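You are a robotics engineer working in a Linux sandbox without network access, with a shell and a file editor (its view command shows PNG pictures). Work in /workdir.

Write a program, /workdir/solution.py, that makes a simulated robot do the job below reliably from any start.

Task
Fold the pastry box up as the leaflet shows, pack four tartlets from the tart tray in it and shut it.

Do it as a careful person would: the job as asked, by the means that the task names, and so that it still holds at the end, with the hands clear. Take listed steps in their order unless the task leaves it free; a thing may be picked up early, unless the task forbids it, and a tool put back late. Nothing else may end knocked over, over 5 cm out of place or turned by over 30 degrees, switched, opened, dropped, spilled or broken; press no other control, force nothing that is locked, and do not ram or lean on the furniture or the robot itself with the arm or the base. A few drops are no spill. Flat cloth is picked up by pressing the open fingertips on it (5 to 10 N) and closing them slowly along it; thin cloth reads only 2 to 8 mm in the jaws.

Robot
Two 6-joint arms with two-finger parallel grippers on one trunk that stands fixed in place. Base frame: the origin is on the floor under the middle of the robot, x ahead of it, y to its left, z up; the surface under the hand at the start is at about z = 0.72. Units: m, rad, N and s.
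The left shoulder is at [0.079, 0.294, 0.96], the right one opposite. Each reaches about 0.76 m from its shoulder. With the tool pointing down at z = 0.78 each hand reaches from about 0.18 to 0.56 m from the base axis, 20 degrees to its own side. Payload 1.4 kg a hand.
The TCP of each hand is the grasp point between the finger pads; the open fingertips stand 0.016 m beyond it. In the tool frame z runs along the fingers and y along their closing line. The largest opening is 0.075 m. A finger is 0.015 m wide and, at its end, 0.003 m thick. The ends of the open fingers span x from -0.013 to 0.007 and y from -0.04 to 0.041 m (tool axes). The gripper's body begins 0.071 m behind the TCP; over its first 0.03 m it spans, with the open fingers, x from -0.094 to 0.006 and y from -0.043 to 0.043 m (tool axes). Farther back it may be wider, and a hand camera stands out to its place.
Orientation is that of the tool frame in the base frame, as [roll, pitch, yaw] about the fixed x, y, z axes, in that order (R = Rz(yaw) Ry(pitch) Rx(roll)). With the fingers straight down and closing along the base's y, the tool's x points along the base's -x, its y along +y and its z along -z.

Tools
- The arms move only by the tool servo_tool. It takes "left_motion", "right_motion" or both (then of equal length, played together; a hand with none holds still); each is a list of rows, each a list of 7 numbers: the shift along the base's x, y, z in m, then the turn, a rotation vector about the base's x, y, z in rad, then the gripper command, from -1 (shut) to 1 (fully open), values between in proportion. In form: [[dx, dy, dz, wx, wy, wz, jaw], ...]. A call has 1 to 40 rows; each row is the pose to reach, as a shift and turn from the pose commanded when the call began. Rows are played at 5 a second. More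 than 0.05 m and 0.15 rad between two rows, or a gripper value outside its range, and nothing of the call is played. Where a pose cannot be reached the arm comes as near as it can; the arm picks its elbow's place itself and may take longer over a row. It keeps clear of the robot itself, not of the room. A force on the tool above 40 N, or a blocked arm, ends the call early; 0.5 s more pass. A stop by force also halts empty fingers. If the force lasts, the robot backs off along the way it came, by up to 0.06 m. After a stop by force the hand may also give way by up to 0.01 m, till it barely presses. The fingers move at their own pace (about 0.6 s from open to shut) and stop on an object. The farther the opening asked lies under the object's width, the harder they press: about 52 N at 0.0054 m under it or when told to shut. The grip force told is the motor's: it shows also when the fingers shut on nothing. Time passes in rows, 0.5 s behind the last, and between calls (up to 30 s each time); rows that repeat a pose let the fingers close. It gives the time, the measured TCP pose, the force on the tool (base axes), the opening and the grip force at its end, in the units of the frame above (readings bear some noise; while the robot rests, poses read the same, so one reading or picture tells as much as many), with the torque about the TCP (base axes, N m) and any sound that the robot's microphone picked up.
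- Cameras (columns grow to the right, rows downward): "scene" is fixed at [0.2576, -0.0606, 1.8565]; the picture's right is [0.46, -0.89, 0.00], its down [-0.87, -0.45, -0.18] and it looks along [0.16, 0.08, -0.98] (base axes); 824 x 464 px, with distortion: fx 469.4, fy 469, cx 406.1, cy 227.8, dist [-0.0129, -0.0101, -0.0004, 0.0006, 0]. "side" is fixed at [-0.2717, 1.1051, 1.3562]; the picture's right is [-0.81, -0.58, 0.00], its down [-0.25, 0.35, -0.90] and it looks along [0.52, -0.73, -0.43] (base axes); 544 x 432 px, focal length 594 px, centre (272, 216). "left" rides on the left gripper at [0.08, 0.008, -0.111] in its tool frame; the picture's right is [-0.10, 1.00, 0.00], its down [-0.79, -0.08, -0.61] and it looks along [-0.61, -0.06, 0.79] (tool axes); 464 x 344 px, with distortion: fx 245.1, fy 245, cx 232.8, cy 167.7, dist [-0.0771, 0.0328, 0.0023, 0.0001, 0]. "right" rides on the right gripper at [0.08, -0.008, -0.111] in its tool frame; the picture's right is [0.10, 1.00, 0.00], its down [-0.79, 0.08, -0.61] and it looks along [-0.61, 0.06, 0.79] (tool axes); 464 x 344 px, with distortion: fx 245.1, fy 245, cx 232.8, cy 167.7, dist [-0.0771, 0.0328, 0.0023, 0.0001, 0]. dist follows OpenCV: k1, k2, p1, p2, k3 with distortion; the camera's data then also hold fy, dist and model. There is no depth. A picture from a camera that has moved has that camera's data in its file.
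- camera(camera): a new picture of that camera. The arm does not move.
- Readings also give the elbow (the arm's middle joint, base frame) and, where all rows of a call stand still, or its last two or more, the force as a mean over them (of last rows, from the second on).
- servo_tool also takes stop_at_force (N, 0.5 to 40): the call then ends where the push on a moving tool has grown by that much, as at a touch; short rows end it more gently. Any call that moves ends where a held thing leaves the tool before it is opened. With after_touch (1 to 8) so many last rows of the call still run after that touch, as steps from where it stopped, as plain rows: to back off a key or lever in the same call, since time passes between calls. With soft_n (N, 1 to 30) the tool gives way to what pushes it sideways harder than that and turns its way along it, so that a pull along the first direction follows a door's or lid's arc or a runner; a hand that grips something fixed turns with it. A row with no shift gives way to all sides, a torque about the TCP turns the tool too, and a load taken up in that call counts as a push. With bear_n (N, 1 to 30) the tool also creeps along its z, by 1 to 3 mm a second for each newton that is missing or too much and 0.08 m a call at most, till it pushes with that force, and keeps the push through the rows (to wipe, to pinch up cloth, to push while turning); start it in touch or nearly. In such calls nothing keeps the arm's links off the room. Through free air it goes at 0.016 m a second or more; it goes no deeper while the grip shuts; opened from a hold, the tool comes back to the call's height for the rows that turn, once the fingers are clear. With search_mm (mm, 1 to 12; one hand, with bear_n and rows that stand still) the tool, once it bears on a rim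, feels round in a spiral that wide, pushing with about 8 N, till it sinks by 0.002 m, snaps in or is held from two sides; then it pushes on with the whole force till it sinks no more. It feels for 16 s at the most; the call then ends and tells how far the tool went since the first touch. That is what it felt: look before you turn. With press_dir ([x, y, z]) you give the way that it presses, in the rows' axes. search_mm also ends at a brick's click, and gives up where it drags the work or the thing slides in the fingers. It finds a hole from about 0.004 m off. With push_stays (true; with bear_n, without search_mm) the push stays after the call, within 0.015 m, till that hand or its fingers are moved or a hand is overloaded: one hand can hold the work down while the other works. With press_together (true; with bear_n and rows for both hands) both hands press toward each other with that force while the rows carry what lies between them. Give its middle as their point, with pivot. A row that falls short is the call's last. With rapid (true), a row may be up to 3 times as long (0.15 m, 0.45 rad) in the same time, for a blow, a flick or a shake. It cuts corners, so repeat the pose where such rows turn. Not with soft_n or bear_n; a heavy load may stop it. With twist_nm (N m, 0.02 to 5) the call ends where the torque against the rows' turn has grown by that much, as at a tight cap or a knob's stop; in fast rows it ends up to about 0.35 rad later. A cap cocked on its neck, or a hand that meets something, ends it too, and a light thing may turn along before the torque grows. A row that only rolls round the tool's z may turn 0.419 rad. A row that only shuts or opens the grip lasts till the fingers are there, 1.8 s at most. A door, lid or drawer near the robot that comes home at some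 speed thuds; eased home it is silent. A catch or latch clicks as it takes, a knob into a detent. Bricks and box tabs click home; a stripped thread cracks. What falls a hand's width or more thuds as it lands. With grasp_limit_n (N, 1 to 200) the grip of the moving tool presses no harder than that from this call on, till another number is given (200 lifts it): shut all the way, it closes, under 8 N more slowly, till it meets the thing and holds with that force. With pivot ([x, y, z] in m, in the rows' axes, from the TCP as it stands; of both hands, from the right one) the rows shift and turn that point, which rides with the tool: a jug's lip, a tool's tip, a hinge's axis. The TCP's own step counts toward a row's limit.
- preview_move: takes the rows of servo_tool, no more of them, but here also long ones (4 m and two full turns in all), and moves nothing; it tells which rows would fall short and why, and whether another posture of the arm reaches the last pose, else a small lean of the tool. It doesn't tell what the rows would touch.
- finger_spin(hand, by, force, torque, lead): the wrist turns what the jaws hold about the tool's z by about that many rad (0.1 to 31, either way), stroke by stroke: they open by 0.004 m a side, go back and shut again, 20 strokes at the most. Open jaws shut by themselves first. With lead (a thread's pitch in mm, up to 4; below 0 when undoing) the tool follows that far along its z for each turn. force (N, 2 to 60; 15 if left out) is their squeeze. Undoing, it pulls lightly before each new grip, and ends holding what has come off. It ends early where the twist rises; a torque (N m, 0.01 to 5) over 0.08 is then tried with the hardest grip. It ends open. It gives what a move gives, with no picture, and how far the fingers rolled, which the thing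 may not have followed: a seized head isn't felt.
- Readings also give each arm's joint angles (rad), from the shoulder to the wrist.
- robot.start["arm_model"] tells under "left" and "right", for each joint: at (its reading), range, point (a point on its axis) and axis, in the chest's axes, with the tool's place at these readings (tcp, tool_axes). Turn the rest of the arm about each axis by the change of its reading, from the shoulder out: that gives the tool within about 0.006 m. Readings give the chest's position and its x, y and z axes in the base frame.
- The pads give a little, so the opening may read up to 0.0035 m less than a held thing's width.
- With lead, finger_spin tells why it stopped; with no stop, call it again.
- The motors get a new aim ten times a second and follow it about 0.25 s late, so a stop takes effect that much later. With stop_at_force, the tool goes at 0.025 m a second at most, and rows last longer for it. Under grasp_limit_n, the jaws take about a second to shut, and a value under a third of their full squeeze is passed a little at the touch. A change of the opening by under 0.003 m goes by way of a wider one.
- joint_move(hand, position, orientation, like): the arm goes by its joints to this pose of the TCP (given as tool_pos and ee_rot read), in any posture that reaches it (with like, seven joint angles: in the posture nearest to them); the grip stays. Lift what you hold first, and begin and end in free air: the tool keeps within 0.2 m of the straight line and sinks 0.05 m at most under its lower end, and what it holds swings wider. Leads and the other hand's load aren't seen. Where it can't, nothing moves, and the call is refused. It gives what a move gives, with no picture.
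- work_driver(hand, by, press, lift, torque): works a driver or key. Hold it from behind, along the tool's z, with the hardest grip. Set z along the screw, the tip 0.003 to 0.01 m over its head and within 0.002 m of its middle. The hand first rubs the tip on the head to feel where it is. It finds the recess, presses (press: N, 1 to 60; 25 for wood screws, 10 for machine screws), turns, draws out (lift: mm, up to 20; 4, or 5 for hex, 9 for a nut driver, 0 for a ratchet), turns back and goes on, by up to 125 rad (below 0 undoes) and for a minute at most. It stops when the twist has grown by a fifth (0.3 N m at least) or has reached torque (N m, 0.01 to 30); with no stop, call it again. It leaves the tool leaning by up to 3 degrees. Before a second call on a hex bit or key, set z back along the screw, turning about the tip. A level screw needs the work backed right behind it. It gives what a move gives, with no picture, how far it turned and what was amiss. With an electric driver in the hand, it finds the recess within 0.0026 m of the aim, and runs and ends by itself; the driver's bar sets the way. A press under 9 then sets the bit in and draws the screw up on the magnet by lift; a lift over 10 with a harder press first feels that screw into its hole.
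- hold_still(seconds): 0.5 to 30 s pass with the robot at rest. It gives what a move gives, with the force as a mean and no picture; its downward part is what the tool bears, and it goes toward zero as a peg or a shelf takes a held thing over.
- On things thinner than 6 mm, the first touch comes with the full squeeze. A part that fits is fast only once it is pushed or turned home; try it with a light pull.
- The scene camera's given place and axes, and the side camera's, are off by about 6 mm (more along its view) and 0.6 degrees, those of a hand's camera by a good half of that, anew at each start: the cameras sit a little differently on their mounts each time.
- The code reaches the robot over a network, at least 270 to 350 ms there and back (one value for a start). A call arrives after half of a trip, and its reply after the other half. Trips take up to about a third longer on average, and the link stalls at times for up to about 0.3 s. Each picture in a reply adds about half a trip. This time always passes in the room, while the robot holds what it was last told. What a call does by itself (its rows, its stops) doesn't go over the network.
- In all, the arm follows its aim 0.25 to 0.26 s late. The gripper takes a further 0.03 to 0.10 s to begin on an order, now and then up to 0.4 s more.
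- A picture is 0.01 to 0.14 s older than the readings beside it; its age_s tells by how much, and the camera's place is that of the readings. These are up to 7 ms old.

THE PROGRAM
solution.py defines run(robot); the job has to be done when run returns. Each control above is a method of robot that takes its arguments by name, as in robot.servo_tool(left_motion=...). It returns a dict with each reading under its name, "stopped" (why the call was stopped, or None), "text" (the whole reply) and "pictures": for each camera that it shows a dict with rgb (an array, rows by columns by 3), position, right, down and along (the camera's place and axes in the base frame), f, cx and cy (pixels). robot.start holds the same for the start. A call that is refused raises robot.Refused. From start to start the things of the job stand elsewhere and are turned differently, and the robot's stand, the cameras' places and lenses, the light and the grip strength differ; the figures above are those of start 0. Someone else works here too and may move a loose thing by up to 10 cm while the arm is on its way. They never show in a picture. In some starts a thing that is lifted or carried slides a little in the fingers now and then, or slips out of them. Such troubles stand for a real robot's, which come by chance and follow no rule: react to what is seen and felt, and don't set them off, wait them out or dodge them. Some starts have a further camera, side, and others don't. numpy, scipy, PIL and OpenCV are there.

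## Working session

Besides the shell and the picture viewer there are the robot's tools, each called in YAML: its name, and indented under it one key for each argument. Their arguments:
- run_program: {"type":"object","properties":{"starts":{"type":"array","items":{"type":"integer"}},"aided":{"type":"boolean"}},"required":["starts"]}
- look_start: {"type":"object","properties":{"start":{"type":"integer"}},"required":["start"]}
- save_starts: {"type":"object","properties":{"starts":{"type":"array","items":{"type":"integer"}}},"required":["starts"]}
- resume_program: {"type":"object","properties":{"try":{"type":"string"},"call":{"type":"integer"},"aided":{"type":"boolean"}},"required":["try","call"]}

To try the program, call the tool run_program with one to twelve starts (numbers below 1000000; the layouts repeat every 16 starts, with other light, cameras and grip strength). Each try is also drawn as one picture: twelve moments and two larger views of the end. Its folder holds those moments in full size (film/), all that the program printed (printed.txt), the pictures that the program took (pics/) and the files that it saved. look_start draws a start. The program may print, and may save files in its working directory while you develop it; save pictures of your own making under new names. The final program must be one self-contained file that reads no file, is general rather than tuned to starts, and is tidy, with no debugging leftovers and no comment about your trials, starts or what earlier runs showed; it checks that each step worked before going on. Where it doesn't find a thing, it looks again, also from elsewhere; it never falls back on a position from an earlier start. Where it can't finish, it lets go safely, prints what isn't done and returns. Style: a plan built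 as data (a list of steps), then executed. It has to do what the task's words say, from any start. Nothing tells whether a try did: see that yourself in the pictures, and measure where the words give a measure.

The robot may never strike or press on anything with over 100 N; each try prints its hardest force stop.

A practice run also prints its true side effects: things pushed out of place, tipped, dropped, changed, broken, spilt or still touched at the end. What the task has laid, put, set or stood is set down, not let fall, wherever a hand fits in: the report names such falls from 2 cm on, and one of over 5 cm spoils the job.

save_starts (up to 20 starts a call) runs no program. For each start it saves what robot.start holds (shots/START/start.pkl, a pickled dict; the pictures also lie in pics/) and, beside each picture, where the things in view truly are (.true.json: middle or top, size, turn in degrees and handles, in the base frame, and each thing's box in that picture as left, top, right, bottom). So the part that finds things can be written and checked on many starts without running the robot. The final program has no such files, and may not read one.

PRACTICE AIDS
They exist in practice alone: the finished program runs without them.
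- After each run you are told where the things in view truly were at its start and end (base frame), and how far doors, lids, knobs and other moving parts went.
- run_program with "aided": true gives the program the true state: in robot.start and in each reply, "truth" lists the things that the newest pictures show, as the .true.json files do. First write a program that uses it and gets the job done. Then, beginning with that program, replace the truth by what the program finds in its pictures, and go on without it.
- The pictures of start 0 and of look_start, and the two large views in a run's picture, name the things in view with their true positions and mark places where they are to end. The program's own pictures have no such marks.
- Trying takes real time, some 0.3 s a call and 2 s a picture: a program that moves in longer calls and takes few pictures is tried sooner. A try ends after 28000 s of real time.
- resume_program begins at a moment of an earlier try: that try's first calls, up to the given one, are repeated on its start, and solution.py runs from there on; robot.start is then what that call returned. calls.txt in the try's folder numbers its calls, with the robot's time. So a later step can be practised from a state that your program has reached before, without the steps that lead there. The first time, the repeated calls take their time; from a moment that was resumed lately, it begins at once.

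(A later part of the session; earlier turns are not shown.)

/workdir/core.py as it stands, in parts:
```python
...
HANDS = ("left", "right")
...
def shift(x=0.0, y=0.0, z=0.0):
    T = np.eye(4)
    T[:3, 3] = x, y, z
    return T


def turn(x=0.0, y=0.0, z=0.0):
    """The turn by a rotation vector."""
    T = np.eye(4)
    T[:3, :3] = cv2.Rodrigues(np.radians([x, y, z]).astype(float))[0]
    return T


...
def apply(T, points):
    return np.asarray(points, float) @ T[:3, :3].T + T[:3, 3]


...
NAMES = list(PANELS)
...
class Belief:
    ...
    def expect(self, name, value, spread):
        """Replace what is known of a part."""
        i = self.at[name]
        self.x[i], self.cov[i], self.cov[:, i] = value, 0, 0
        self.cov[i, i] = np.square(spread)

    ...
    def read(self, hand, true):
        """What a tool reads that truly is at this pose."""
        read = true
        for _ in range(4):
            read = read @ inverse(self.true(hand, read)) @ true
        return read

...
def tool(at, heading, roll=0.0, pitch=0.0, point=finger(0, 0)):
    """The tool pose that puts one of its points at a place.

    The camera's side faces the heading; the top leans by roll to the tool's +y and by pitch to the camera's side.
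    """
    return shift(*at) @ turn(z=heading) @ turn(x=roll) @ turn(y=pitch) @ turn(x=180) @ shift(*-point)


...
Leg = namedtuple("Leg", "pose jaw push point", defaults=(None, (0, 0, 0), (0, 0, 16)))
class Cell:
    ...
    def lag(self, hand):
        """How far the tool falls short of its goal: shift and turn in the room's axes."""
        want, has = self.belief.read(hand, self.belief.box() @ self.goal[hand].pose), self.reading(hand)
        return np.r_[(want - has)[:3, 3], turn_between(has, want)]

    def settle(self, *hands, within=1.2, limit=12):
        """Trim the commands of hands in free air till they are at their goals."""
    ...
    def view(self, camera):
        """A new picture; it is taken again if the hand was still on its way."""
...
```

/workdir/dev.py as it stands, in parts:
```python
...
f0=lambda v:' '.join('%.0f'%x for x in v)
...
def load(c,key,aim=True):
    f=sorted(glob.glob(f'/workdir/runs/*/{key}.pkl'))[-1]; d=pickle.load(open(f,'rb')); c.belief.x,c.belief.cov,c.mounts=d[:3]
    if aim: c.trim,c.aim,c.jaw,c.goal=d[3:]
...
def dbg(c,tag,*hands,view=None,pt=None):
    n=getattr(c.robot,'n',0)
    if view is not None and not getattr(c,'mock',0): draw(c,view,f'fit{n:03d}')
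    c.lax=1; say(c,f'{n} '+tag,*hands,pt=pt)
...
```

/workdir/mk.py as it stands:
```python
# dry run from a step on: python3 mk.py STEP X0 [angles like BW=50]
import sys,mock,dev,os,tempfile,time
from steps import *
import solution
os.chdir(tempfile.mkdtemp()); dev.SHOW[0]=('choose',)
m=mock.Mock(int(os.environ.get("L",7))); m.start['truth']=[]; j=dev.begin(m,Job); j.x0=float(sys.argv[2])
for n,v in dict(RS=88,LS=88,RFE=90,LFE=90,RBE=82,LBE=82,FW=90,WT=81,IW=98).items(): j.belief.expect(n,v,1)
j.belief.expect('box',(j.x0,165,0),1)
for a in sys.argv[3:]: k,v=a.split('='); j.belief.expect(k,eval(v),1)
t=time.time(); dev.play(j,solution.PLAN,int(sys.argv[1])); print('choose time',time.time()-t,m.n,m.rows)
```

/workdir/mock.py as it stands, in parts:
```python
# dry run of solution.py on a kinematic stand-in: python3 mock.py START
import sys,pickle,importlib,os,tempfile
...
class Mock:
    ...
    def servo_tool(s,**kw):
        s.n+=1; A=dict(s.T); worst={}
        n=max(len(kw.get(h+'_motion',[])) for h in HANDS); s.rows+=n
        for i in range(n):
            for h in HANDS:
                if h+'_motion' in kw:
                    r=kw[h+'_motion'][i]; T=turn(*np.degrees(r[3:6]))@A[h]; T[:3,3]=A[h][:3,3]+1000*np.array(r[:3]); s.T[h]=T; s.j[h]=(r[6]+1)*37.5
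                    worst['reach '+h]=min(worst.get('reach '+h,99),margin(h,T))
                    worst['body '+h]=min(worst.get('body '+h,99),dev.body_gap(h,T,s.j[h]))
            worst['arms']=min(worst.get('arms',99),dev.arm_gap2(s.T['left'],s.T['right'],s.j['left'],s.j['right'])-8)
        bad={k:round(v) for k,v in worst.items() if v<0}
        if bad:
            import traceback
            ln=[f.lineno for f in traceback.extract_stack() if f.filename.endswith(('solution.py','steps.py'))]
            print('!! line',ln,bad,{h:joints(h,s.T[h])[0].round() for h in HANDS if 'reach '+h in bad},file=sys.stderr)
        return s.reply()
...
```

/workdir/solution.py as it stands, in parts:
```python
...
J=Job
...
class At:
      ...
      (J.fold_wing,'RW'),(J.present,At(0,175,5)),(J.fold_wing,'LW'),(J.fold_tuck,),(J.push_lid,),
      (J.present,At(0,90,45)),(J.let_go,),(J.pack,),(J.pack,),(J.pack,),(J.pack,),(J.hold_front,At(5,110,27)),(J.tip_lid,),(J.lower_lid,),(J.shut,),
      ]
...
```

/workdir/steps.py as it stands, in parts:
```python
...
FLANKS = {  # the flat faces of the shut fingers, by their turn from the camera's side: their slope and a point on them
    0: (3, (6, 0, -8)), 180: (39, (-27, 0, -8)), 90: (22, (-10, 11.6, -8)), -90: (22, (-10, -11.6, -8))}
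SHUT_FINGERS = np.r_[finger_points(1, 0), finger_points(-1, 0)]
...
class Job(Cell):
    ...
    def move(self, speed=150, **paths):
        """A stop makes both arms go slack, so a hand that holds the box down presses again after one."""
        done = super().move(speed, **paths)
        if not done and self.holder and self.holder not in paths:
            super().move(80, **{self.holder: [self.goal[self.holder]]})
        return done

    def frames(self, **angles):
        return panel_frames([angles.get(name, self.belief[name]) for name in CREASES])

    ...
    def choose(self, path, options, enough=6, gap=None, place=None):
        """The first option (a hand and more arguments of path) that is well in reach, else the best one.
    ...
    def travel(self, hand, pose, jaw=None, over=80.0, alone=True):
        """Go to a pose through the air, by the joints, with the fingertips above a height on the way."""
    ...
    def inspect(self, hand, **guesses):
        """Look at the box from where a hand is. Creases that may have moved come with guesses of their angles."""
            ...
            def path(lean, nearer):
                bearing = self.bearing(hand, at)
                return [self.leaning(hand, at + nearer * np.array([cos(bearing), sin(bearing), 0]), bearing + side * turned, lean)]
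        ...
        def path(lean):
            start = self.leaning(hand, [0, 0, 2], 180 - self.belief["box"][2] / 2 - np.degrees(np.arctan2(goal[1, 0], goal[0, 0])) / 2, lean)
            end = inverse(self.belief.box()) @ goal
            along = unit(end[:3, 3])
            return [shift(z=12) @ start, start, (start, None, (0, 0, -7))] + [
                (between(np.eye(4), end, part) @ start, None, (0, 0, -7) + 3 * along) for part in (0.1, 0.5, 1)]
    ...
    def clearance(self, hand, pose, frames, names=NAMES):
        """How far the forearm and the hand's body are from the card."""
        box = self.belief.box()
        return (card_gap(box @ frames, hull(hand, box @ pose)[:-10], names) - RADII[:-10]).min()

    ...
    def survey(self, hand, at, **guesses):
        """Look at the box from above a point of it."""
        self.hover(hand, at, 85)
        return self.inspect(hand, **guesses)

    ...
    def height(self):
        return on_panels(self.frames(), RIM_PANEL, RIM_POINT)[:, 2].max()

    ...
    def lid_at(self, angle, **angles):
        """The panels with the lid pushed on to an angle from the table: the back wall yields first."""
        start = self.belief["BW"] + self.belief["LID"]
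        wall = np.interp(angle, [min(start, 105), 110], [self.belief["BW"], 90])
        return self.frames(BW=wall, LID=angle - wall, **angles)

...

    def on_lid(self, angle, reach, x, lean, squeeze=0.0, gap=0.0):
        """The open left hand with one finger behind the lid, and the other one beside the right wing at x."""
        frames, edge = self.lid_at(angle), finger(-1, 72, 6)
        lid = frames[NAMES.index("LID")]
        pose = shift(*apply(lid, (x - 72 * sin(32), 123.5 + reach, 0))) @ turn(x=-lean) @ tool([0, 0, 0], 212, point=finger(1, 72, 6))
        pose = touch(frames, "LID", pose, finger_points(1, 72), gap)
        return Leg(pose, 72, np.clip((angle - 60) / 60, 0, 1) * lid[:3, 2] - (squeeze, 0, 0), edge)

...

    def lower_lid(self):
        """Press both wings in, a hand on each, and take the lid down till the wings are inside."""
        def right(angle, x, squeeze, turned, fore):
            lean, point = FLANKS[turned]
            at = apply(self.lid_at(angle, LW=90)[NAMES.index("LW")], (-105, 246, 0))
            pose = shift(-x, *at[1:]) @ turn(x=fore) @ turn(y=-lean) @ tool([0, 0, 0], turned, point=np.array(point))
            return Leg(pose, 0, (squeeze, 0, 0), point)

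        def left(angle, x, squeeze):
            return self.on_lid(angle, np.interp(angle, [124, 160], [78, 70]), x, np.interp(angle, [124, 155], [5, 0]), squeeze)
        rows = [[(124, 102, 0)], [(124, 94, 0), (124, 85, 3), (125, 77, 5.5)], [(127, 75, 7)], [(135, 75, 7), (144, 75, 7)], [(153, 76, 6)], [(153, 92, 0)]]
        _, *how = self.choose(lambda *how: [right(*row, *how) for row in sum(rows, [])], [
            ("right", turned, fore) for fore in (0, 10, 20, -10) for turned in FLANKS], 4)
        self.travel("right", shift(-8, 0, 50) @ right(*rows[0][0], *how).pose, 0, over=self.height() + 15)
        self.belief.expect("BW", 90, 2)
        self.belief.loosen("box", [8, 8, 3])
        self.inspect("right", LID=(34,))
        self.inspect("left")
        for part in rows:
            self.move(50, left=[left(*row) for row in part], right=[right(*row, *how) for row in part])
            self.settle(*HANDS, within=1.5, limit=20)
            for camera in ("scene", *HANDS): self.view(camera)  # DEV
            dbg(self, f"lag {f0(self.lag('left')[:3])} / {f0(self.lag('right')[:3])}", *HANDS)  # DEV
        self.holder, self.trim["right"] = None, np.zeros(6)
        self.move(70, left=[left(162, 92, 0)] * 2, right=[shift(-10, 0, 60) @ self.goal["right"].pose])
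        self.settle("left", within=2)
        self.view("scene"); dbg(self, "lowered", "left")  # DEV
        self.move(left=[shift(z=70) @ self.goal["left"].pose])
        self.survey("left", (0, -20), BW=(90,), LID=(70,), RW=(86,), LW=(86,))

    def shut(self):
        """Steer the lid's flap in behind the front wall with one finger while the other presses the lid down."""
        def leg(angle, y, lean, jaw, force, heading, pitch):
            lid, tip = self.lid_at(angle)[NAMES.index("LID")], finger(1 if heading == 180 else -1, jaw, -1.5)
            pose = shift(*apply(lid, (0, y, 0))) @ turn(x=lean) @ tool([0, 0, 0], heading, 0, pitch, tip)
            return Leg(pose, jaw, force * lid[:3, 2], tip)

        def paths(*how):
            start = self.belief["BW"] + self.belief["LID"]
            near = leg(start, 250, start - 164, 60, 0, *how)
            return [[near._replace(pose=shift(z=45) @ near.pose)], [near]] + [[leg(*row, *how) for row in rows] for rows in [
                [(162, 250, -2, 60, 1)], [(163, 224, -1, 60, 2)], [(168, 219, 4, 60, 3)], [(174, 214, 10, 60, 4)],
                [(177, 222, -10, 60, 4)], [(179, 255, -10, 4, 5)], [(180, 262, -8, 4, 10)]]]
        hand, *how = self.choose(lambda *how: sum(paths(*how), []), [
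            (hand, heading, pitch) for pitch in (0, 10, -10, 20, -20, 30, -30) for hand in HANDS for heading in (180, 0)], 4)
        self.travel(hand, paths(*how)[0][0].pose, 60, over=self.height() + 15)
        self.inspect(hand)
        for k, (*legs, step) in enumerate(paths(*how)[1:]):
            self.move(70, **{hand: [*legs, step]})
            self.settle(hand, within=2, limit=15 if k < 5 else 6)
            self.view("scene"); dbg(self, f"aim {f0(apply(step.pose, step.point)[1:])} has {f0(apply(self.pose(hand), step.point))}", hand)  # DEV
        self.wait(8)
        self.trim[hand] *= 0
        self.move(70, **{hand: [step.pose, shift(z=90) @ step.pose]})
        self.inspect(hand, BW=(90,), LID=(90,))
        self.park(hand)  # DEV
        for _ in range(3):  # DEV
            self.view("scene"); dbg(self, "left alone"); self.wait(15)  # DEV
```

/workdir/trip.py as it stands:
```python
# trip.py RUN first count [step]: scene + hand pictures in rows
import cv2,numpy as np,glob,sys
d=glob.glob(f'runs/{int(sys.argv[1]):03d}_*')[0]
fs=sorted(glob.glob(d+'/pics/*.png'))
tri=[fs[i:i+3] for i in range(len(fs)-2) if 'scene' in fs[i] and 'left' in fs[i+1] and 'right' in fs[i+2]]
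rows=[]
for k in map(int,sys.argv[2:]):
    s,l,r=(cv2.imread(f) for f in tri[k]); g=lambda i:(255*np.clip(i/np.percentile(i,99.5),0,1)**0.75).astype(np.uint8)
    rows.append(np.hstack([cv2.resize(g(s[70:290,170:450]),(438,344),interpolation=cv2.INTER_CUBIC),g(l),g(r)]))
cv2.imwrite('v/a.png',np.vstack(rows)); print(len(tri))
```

```bash
cd /workdir; cat > lid.sh <<'E'
#!/bin/bash
d=$(ls -d runs/* | tail -1); sed -E 's/ +/ /g; s/ (RFE|LFE|FW|WT|IW|RBE|LBE|RS|LS)-?[0-9]+//g; s/ w0.[0-9] g[0-9]+//g; s/(-?[0-9]+)\.[0-9]( |$)/\1 /g' $d/all.txt | cut -c1-${1:-170}
E
chmod +x lid.sh; ./lid.sh
```

```text
resumed 084_start7/state_0430.pkl 0.0005
choose right 0 -15 1 slack 14
432 see 0.92 d0 | box 2 4 1 y-0 t0 BW45 LID16 LW55 
436 clamped | r 3 -81 28 F -4 0 0 w8 g34 | box 3 2 2 y-0 t0 BW44 LID16 LW55 
443 holding | r 4 -83 27 F -0 1 10 w8 g33 | box 3 3 1 y0 t0 BW44 LID16 LW55 
== step 36 hold_front [] call 444 t1024 | box 3 3 1 y0 t0 BW44 LID16 LW55 
choose left 20 slack 14
446 see 1.00 d0 | box 2 2 1 y-0 t0 LID16 RW57 TUCK89 
449 tipped | l 87 16 115 F -2 0 2 w72 | r 2 -83 27 F 2 0 10 w8 g34 | box 2 2 1 y-0 t0 LID34 RW57 TUCK89 
== step 37 tip_lid [] call 451 t1040 | box 2 2 1 y-0 t0 LID34 RW57 TUCK89 
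choose right -90 0 slack 8
453 see 0.99 d1 | box -2 1 1 y-0 t0 BW91 LID34 RW57 LW55 TUCK89 
454 see 0.92 d1 | box -1 3 1 y-0 t0 BW91 LID34 RW57 LW55 TUCK89 
461 lag 0 1 2 / 1 1 1 | l 87 16 104 F -2 2 0 w72 | r -105 -15 96 F -2 -2 0 | box -10 -29 1 y-11 t0 BW77 LID23 RW57 LW55 TUCK89 
468 lag -1 2 -1 / -2 -8 -3 | l 63 13 106 F 4 -1 2 w72 | r -73 -10 99 F -8 1 2 | box -30 -32 1 y-24 t0 BW65 LID35 RW57 LW89 TUCK88 
475 lag -1 -1 1 / -2 -10 -3 | l 62 14 102 F 6 -1 2 w72 | r -70 -12 95 F -10 0 2 | box -27 -31 1 y-25 t0 BW55 LID48 RW64 LW90 TUCK88 
482 lag -0 1 4 / -3 -13 -8 | l 60 -1 79 F 5 3 -0 w72 | r -68 -29 69 F -5 3 5 | box -30 -49 1 y-28 t0 BW15 LID94 RW73 LW90 TUCK88 
489 lag 2 6 0 / -2 -20 -17 | l 57 -9 71 F 4 0 -0 w72 g2 | r -67 -28 58 F -4 2 7 | box -40 -57 1 y-34 t0 LID107 RW74 LW92 TUCK88 
496 lag 0 -0 0 / 1 0 1 | l 77 -3 71 F 0 -1 1 w72 | r -94 -45 41 F -0 0 1 | box -40 -58 1 y-35 t0 BW26 LID73 RW58 TUCK88 
500 lowered | l 77 -6 59 F -2 4 0 w72 | box -40 -58 1 y-35 t0 BW27 LID72 RW58 
choose left 40 slack 14
504 see 0.07 d1 | box -40 -58 1 y-35 t0 BW16 LID56 RW58 LW57 TUCK90 
== step 38 lower_lid [] call 505 t1109 | box -40 -58 1 y-35 t0 BW16 LID56 RW58 LW57 TUCK90 
choose left 0 0 slack -11
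507 see 0.33 d2 | box -40 -58 1 y-35 t0 BW16 LID56 RW58 LW57 TUCK90 
512 aim 161 132 has 1 161 142 | l 1 161 172 F -0 0 0 w60 | box -40 -58 1 y-35 t0 BW16 LID56 RW58 LW57 TUCK90 
517 aim -33 79 has 2 154 138 | l 2 152 168 F -0 0 -0 w60 | box -40 -58 1 y-35 t0 BW16 LID56 RW58 LW57 TUCK90 
522 aim -9 69 has 1 155 137 | l 1 153 166 F 0 -0 -1 w60 | box -40 -58 1 y-35 t0 BW16 LID56 RW58 LW57 TUCK90 
527 aim -7 60 has 0 157 134 | l 1 154 164 F -1 -0 0 w60 | box -40 -58 1 y-35 t0 BW16 LID56 RW58 LW57 TUCK90 
532 aim -3 49 has 0 159 132 | l 1 156 161 F 0 -0 -0 w60 | box -40 -58 1 y-35 t0 BW16 LID56 RW58 LW57 TUCK90 
537 aim -12 45 has 1 160 132 | l 1 156 161 F -1 -1 -0 w60 | box -40 -58 1 y-35 t0 BW16 LID56 RW58 LW57 TUCK90 
542 aim -45 42 has -0 157 158 | l 1 156 160 F 1 0 -1 w3 | box -40 -58 1 y-35 t0 BW16 LID56 RW58 LW57 TUCK90 
547 aim -52 40 has -1 159 156 | l 0 158 158 F -1 0 0 w3 | box -40 -58 1 y-35 t0 BW16 LID56 RW58 LW57 TUCK90 
550 see 0.39 d2 | box -40 -58 1 y-35 t0 BW16 LID56 RW58 LW57 TUCK90 
552 left alone | box -40 -58 1 y-35 t0 LW57 TUCK90 
554 left alone | box -40 -58 1 y-35 t0 LW57 TUCK90 
556 left alone | box -40 -58 1 y-35 t0 LW57 TUCK90 
== step 39 shut [] call 558 t1228 | box -40 -58 1 y-35 t0 LW57 TUCK90 
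```

```bash
cd /workdir && cp steps.py old/steps_v8.py && python3 - <<'E'
s=open('steps.py').read()
a=s.index("    def on_lid(self"); b=s.index("    def shut(self):")
s=s[:a]+'''    def lower_lid(self):
        """Press both wings in, a hand on each, and carry the lid down between the hands till the wings are inside."""
        def leg(hand, angle, x, squeeze, short, turned, first, last):
            s, name = (1, "RW") if hand == "left" else (-1, "LW")
            lean, point = FLANKS[turned]
            at = apply(self.lid_at(angle, **{name: 75})[NAMES.index(name)], (s * 102, 254 - short, 0))
            fore = np.interp(angle, [start, 155], [first, last])
            pose = shift(s * x, *at[1:]) @ turn(x=fore) @ turn(y=s * lean) @ tool([0, 0, 0], 90 + s * 90 + turned, point=np.array(point))
            return Leg(pose, 0, (-s * squeeze, 0, 0), point)

        def paths(hand, *how):
            near = leg(hand, start, 106, 0, 0, *how)
            return [[near._replace(pose=shift(z=60) @ near.pose)], [near]] + [[leg(hand, *row, *how) for row in rows] for rows in [
                [(start, 94, 0, 0), (start, 86, 2.5, 0)], [(start, 74, 7, 0)],
                [((start + 82) / 2, 74, 7, 1), (82, 74, 7, 4)], [(92, 74, 7, 5), (102, 74, 7, 5)], [(112, 74, 7, 4), (122, 74, 7, 1)],
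                [(130, 74, 7, 0), (138, 74, 7, 0)], [(147, 74, 7, 0), (156, 75, 6, 0)], [(156, 94, 0, 0)]]]

        def gap(hand, *how):
            return self.clearance(hand, paths(hand, *how)[3][-1].pose, self.frames())
        start = self.belief["BW"] + self.belief["LID"]
        hows = {hand: self.choose(lambda *how: sum(paths(hand, *how), []), [
            (hand, turned, first, last) for first, last in ((-25, 25), (-25, 10), (-10, 25), (-25, 0), (0, 30), (-10, 10), (10, 30), (0, 0), (20, 30))
            for turned in FLANKS], 4, gap)[1:] for hand in HANDS}
        for hand in HANDS:
            self.travel(hand, paths(hand, *hows[hand])[0][0].pose, 0, over=self.height() + 15, alone=hand == "left")
            self.inspect(hand)
        for k, legs in enumerate(zip(*(paths(hand, *hows[hand])[1:] for hand in HANDS))):
            self.move(50, **dict(zip(HANDS, legs)))
            dbg(self, f"raw {f0(self.lag('left')[:3])} / {f0(self.lag('right')[:3])}")  # DEV
            self.settle(*HANDS, within=1.5, limit=15)
            for camera in ("scene", *HANDS): self.view(camera)  # DEV
            dbg(self, f"lag {f0(self.lag('left')[:3])} / {f0(self.lag('right')[:3])}", *HANDS)  # DEV
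        self.trim = {hand: np.zeros(6) for hand in HANDS}
        self.move(**{hand: [shift(z=60) @ self.goal[hand].pose] for hand in HANDS})
        self.belief.expect("BW", 90, 3)
        self.belief.expect("LID", 65, 5)
        self.survey("left", (0, -20), BW=(90,), LID=(65,), RW=(86,), LW=(86,))
        if self.belief["BW"] + self.belief["LID"] < 140: raise SystemExit  # DEV

'''+s[b:]
s=s.replace("0: (3, (6, 0, -8)), 180: (39, (-27, 0, -8)), 90: (22, (-10, 11.6, -8)), -90: (22, (-10, -11.6, -8))}","0: (4, (6, 0, 4)), 180: (40, (-18, 0, 4)), 90: (22, (-6, 7.3, 4)), -90: (22, (-6, -7.3, 4))}")
open('steps.py','w').write(s)
s=open('solution.py').read()
s=s.replace("(J.hold_front,At(5,110,27)),(J.tip_lid,),","")
open('solution.py','w').write(s)
E
python3 mk.py 36 385 BW=45 LID=16 RW=57 LW=55 TUCK=89 "box=(384,90,41)" 2>&1 | cut -c1-110 | head -8; python3 -c "
import pickle,sys; sys.path.insert(0,'/workdir'); import core
print(pickle.load(open('runs/084_start7/state_0430.pkl','rb'))['belief']['box'])"
```

```text
choose left 0 -25 0 slack 9
choose right -90 -25 25 slack 4
choose left 0 slack 12
choose left 180 0 slack 19
choose time 4.894956350326538 59 230
[381.27081533  86.50908266  45.12568552]
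```

resume_program:
  try: "084_start7"
  call: 430
  aided: true

```text
start 7: the program ran to its end; ended at 1092 s after 69 calls; force stops 0; side effects: none; picture: runs/088_start7/film.png
truly, at the start (base frame, m): pastry box middle [0.352, -0.018, 0.721], turned -15.0 degrees; tartlet middle [0.374, -0.299, 0.733], turned 121.0 degrees; pastry box inside top [0.352, -0.016, 0.723], turned -15.0 degrees; tartlet middle [0.521, -0.337, 0.733], turned 75.0 degrees; tartlet middle [0.299, -0.287, 0.733], turned 144.0 degrees; tartlet middle [0.446, -0.326, 0.733], turned 98.0 degrees; pastry box left side middle [0.255, 0.008, 0.721], turned to 0.0 degrees (shut 90.0, open 0.0); pastry box left front ear middle [0.227, -0.094, 0.721], turned to 0.0 degrees (shut 90.0, open 0.0); tart tray middle [0.41, -0.312, 0.724], turned 75.0 degrees; pastry box front wall middle [0.324, -0.12, 0.721], turned to -0.0 degrees (shut 90.0, open 0.0); hopper lid middle [0.36, -0.507, 0.736], turned -90.0 degrees; pastry box wall top middle [0.318, -0.141, 0.721], turned to 0.0 degrees (shut 90.0, open 0.0); pastry box inner wall middle [0.313, -0.161, 0.721], turned to 0.0 degrees (shut 90.0, open 0.0); pastry box left back ear middle [0.283, 0.109, 0.721], turned to 0.0 degrees (shut 90.0, open 0.0); pastry box back wall middle [0.379, 0.084, 0.721], turned to -0.0 degrees (shut 90.0, open 0.0); pastry box right side middle [0.448, -0.044, 0.721], turned to 0.0 degrees (shut 90.0, open 0.0)
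truly, at the end (base frame, m): pastry box middle [0.388, 0.1, 0.721], turned 45.0 degrees; tartlet middle [0.386, 0.147, 0.732], turned 135.0 degrees; pastry box inside top [0.387, 0.101, 0.723], turned 45.0 degrees; tartlet middle [0.431, 0.098, 0.732], turned 134.0 degrees; tartlet middle [0.339, 0.1, 0.732], turned 148.0 degrees; tartlet middle [0.386, 0.054, 0.732], turned -125.0 degrees; pastry box wall top middle [0.447, 0.041, 0.759], turned to 84.1 degrees (shut 90.0, open 0.0); pastry box inner wall middle [0.444, 0.043, 0.741], turned to 94.8 degrees (shut 90.0, open 0.0); pastry box front wall middle [0.449, 0.038, 0.74], turned to 89.2 degrees (shut 90.0, open 0.0); pastry box left side middle [0.33, 0.041, 0.74], turned to 88.5 degrees (shut 90.0, open 0.0); pastry box left front ear middle [0.405, -0.001, 0.74], turned to 89.4 degrees (shut 90.0, open 0.0); pastry box right side middle [0.446, 0.158, 0.74], turned to 88.5 degrees (shut 90.0, open 0.0); pastry box left back ear middle [0.284, 0.117, 0.74], turned to 83.4 degrees (shut 90.0, open 0.0); pastry box back wall middle [0.316, 0.171, 0.734], turned to 40.2 degrees (shut 90.0, open 0.0); pastry box right back ear middle [0.37, 0.203, 0.74], turned to 83.4 degrees (shut 90.0, open 0.0); pastry box lid middle [0.273, 0.214, 0.812], turned to 14.8 degrees (shut 90.0, open 0.0)
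truly, parts that move: pastry box left side turns from 90 (shut) to 0 (open) degrees: 0 at the start, 0 to 88.5 on the way, 88.5 at the end; pastry box left front ear turns from 90 (shut) to 0 (open) degrees: 0 at the start, 0 to 89.4 on the way, 89.4 at the end; pastry box front wall turns from 90 (shut) to 0 (open) degrees: -0 at the start, -0 to 89.2 on the way, 89.2 at the end; pastry box wall top turns from 90 (shut) to 0 (open) degrees: 0 at the start, 0 to 84.1 on the way, 84.1 at the end; pastry box inner wall turns from 90 (shut) to 0 (open) degrees: 0 at the start, 0 to 94.8 on the way, 94.8 at the end; pastry box left back ear turns from 90 (shut) to 0 (open) degrees: 0 at the start, 0 to 84.2 on the way, 83.4 at the end; pastry box back wall turns from 90 (shut) to 0 (open) degrees: -0 at the start, -0 to 44.7 on the way, 40.2 at the end; pastry box right side turns from 90 (shut) to 0 (open) degrees: 0 at the start, 0 to 88.6 on the way, 88.5 at the end
```

```bash
cd /workdir; ./lid.sh
```

```text
resumed 084_start7/state_0430.pkl 0.0005
choose left 0 -25 0 slack 14
choose right 180 20 30 slack 3
433 see 0.96 d1 | box 3 1 1 y-0 t0 BW45 LID16 RW57 LW55 TUCK89 
435 see 0.97 d0 | box 1 4 1 y-0 t0 BW45 LID16 RW57 LW55 TUCK89 
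436 raw -0 -1 -3 / 0 -2 -2 | box 1 4 1 y-0 t0 BW45 LID16 RW57 LW55 TUCK89 
440 lag 0 0 1 / -1 0 1 | l 110 149 141 F 2 -1 1 | r -111 160 133 F 1 1 1 | box 1 4 1 y-0 t0 BW45 LID16 RW57 LW55 TUCK89 
441 raw 4 2 3 / -1 0 1 | box 2 5 1 y1 t0 BW43 LID16 RW74 LW72 TUCK89 
447 lag -0 2 -2 / -5 -4 -5 | l 90 147 144 F 0 -1 -0 | r -85 160 139 F -2 -0 -1 | box 7 5 1 y-1 t0 BW44 LID15 RW58 LW60 TUCK89 
448 raw 5 1 -3 / -12 -8 -11 | box 13 5 3 y-1 t1 BW43 LID15 RW58 LW96 TUCK91 
454 lag 20 4 -1 / -13 -11 -18 | l 61 159 143 F 1 -0 -0 | r -63 159 152 F 1 0 -0 | box 13 6 1 y-0 t0 BW40 LID15 RW58 LW57 TUCK89 
455 raw 20 3 -2 / -15 -9 -14 | box 13 6 1 y-0 t0 BW40 LID15 RW58 LW57 TUCK89 
461 lag 21 3 -0 / -14 -8 -16 | l 62 105 151 F 0 -0 -1 | r -64 100 159 F 0 0 -0 | box 13 6 1 y-0 t0 BW40 LID15 RW58 LW57 TUCK89 
462 raw 20 4 -3 / -16 -7 -15 | box 13 6 1 y-0 t0 BW40 LID15 RW58 LW57 TUCK89 
468 lag 19 3 0 / -14 -6 -11 | l 63 49 143 F 0 -1 -0 | r -66 44 147 F -2 0 -1 | box 13 6 1 y-0 t0 BW40 LID15 RW58 LW57 TUCK89 
469 raw 19 5 -2 / -17 -5 -16 | box 13 6 1 y-0 t0 BW40 RW58 LW57 
475 lag 19 5 1 / -15 -4 -13 | l 62 5 122 F -0 1 0 | r -66 -0 129 F -1 0 -0 | box 13 6 1 y-0 t0 BW40 RW58 LW57 
476 raw 19 6 -1 / -18 -4 -15 | box 13 6 1 y-0 t0 BW40 RW58 LW57 
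482 lag 18 7 0 / -18 -4 -14 | l 61 -19 95 F 0 1 -1 | r -64 -26 102 F 0 1 0 | box 13 6 1 y-0 t0 BW40 RW58 LW57 
483 raw 15 4 -0 / -15 -2 -9 | box 13 6 1 y-0 t0 BW40 RW58 LW57 
489 lag 15 4 2 / -15 -2 -9 | l 66 -35 55 F -1 3 -0 | r -69 -41 59 F 0 0 0 | box 13 6 1 y-0 t0 BW40 RW58 LW57 
490 raw -13 -14 2 / 15 13 16 | box 13 6 1 y-0 t0 BW40 RW58 LW57 
495 lag -0 -0 -0 / 1 -0 0 | l 99 -42 57 F -2 4 0 | r -100 -31 51 F -0 0 -1 | box 13 6 1 y-0 t0 BW40 RW58 LW57 
choose left 0 slack 13
 no truth for RW
 no truth for LW
499 see 0.90 d0 RW 86~15 LW 86~15 | box 4 5 1 y0 t0 BW40 LID15 
```

```bash
cd /workdir && python3 trip.py 88 0 1 2
```

```text
9
```

View /workdir/v/a.png

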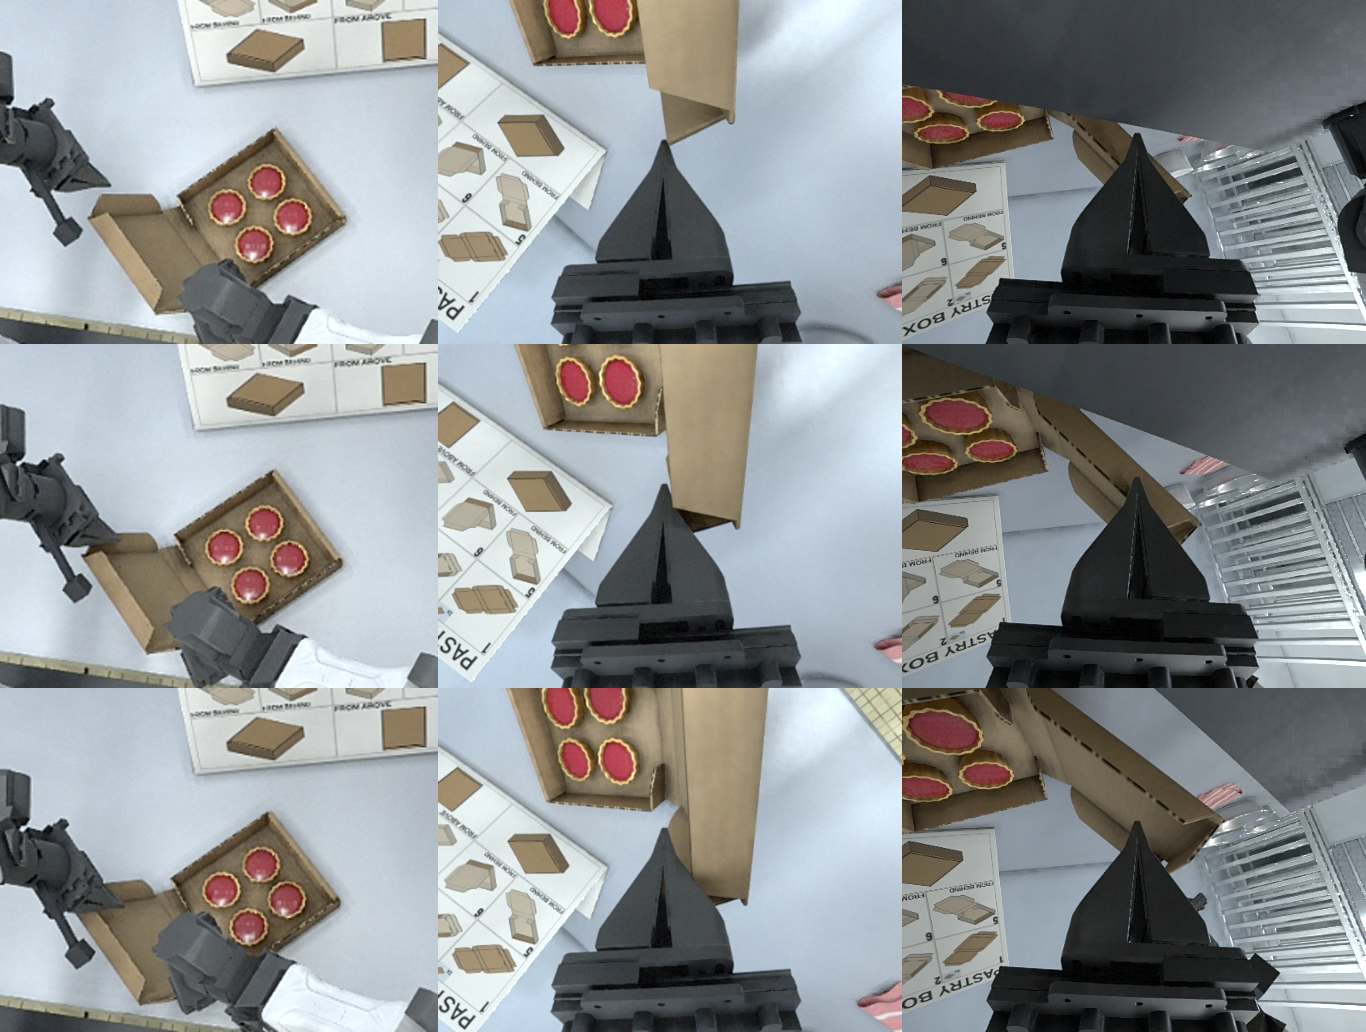

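```bash
cd /workdir && cp steps.py old/steps_v9.py; sed -n '/def fold_wing/,/def tartlets/p' old/steps_v6.py; sed -n '/    def shut/,$p' old/steps_v6.py; grep -A14 "^PLAN" runs/078*/solution.py | tail -7; for r in 076 077 078; do grep "== step" runs/$r*/all.txt | sed -E 's/ +/ /g; s/ (RFE|LFE|FW|WT|IW|RBE|LBE|RS|LS)-?[0-9]+//g' | tail -12| cut -c1-130; done
```

```text
    def fold_wing(self, wing):
        s = np.sign(PANELS[wing][1][0])
        grips = [(s * 98, 259, 90 - s * out, flip * s) for out, flip in ((30, -1), (15, -1), (45, -1), (45, 1), (60, 1), (0, -1), (-10, -1))]
        for _ in range(3):
            if self.belief[wing] < 84:
                self.turn_flap(wing, wing, grips, (150, 146, 142, 135, 124, 112, 100), (0, 15), ((0, 0), (10, 20), (20, 25)))

    def fold_tuck(self):
        self.turn_flap("TUCK", "TUCK", [(x, 299, 90 + pitch, flip) for pitch in (0, 20, -20, 40, -40) for x in (0, -30, 30)
                                        for flip in (1, -1)], (150, 146, 142, 132, 120), (0, 15), ((0, 0), (0, -15), (0, -30), (15, -15)))

    def tartlets(self, camera):
    def shut(self, hand="left"):
        """Push the lid over with one finger, steer its flap in behind the front wall with the other, and press it down."""
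        def leg(angle, y, lean, jaw, force, heading, pitch):
            wall = np.interp(angle, [start, 110], [self.belief["BW"], 90])
            frames, tip = self.frames(BW=wall, LID=angle - wall), finger(1 if heading == 180 else -1, jaw, -1.5)
            lid = frames[NAMES.index("LID")]
            pose = shift(*apply(lid, (0, y, 0))) @ turn(x=lean) @ tool([0, 0, 0], heading, 0, pitch, tip)
            return Leg(pose if jaw else touch(frames, "LID", pose, SHUT_FINGERS, 0 if force else 12), jaw, force * lid[:3, 2], tip)

        def paths(*how):
            behind = leg(start, 272, -40, 0, 0, *how)
            return [[behind._replace(pose=behind.pose @ shift(z=-45))], [behind]] + [[leg(*row, *how) for row in rows] for rows in [
                [(angle, np.interp(angle, [90, 118], [276, 272]), -40, 0, 0.1 + (angle - start) / 90) for angle in np.linspace(start, 118, 6)],
                [(130, 264, -40, 0, 1), (142, 257, -40, 0, 1), (154, 252, -36, 0, 1), (154, 252, -36, 60, 1)],
                [(160, 252, -4, 60, 1)], [(161, 224, -3, 60, 1)], [(168, 217, 4, 60, 1)], [(174, 210, 10, 60, 1.5)],
                [(177, 222, -10, 60, 3)], [(179, 255, -10, 4, 3)], [(180, 262, -8, 4, 8)]]]
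        start = self.belief["BW"] + self.belief["LID"]
        holder, self.holder = self.holder, None
        _, *how = self.choose(lambda *how: sum(paths(*how), []), [
            (hand, heading, pitch) for pitch in (0, 10, -10, 20, -20, 30, -30) for heading in (180, 0)], 4)
        self.holder = holder
        self.travel(hand, paths(*how)[0][0].pose, 0, over=self.height() + 15)
        for k, (*legs, step) in enumerate(paths(*how)[1:]):
            self.move(70, **{hand: [*legs, step]})
            self.settle(hand, within=2, limit=15 if k < 5 else 6)
            if k == 2:
                self.inspect(hand, BW=(90,), LID=(64,))
            dbg(self, f"aim {f0(apply(step.pose, step.point)[1:])} has {f0(apply(self.pose(hand), step.point))}", hand)  # DEV
            if k == 1 and self.holder:
                self.wait(6)
                self.let_go()
                self.park(other(hand))
                dbg(self, "alone", hand)  # DEV
        for _ in range(8):
            self.wait(30)
        dbg(self, "pressed", hand)  # DEV
        for z in (3, 10, 30, 60, 100, 150, 200):
            self.move(70, **{hand: [shift(y=z * 0.8, z=z) @ step.pose] * 4})
            self.view("scene"); dbg(self, f"up {z}", hand)  # DEV
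        self.move(70, **{hand: [shift(y=200, z=260) @ step.pose] * 4})
        self.view("side"); dbg(self, f"up {z}", hand)  # DEV
      (J.tip_over,'FW',At(0,165,0)),(curls,),(J.hold,'left',(0,35),26),(J.lock_front,'right'),(J.let_go,),(locked,),
      (J.tip_over,'BW',At(-15,170,4)),(J.hold_front,At(0,175,20)),(J.raise_lid,),
      (J.fold_wing,'RW'),(J.present,At(0,175,5)),(J.fold_wing,'LW'),(J.fold_tuck,),
      (J.present,At(0,80,0)),(J.let_go,),(J.park,'left'),(J.pack,),(J.pack,),(J.pack,),(J.pack,),(J.hold_front,At(0,150,0)),(J.shut,),
      ]
def run(robot):
    play(begin(robot,Job),PLAN)
== step 18 hold ['left', 26] call 201 t487 | box -1 2 1 y-0 t0 
== step 19 lock_front ['right'] call 243 t568 | box 1 2 1 y-1 t0 
== step 20 let_go [] call 245 t573 | box 1 2 1 y-1 t0 
== step 21 locked [] call 246 t575 | box 1 2 1 y-1 t0 
== step 22 tip_over ['BW'] call 257 t606 | box 2 2 1 y0 t0 BW31 RW1 
== step 23 hold_front [] call 272 t633 | box 2 2 1 y0 t0 BW31 
== step 24 raise_lid [] call 284 t666 | box 3 1 1 y-0 t0 RW1 
== step 25 fold_wing ['RW'] call 310 t734 | box 3 0 1 y0 t0 LID-2 RW90 TUCK-1 
== step 26 present [] call 317 t743 | box 3 1 1 y0 t0 LID-1 RW90 TUCK-1 
== step 27 fold_wing ['LW'] call 358 t848 | box 0 -2 1 y1 t0 LID-2 LW63 TUCK-1 
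== step 28 fold_tuck [] call 374 t888 | box 0 -4 1 y-1 t0 RW90 LW63 TUCK88 
== step 29 shut [] call 399 t940 | box 7 -325 1 y4 t0 BW36 LID4 RW89 LW63 TUCK89 
== step 27 fold_wing ['LW'] call 346 t818 | box -2 2 1 y-1 t0 LW87 TUCK-1 
== step 28 fold_tuck [] call 361 t858 | box -2 -1 1 y-0 t0 LW86 TUCK90 
== step 29 present [] call 368 t868 | box -4 9 1 y1 t0 LW86 TUCK90 
== step 30 let_go [] call 370 t872 | box -12 -8 1 y-1 t0 LW86 TUCK90 
== step 31 park ['left'] call 372 t877 | box -12 -8 1 y-1 t0 BW24 
== step 32 pack [] call 393 t916 | box -12 -7 1 y-1 t0 BW24 RW90 
== step 33 pack [] call 415 t958 | box -12 -7 1 y-1 t0 BW24 
== step 34 pack [] call 437 t999 | box -11 -7 1 y-1 t0 BW24 
== step 27 fold_wing ['LW'] call 344 t816 | box -2 -3 1 y0 t0 RW90 LW88 TUCK-1 
== step 28 fold_tuck [] call 359 t857 | box -2 3 1 y-2 t0 RW90 LW86 TUCK90 
== step 29 present [] call 366 t867 | box -3 8 1 y0 t0 LW86 TUCK90 
== step 30 let_go [] call 368 t871 | box -10 -24 1 y0 t0 BW22 LW86 TUCK90 
== step 31 park ['left'] call 370 t875 | box -10 -24 1 y0 t0 BW22 
== step 32 pack [] call 386 t911 | box -9 -23 1 y1 t0 BW22 RW90 
== step 33 pack [] call 402 t948 | box -12 -19 1 y0 t0 BW21 LW86 
== step 34 pack [] call 420 t986 | box -12 -19 1 y0 t0 BW21 RW90 
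== step 35 pack [] call 434 t1019 | box -12 -19 1 y0 t0 BW21 LW86 
== step 36 hold_front [] call 445 t1039 | box -2 -2 1 y1 t0 BW21 LW86 TUCK90 
== step 37 shut [] call 472 t1103 | box -1 4 1 y-0 t0 BW85 LID69 RW89 LW87 TUCK90 
```

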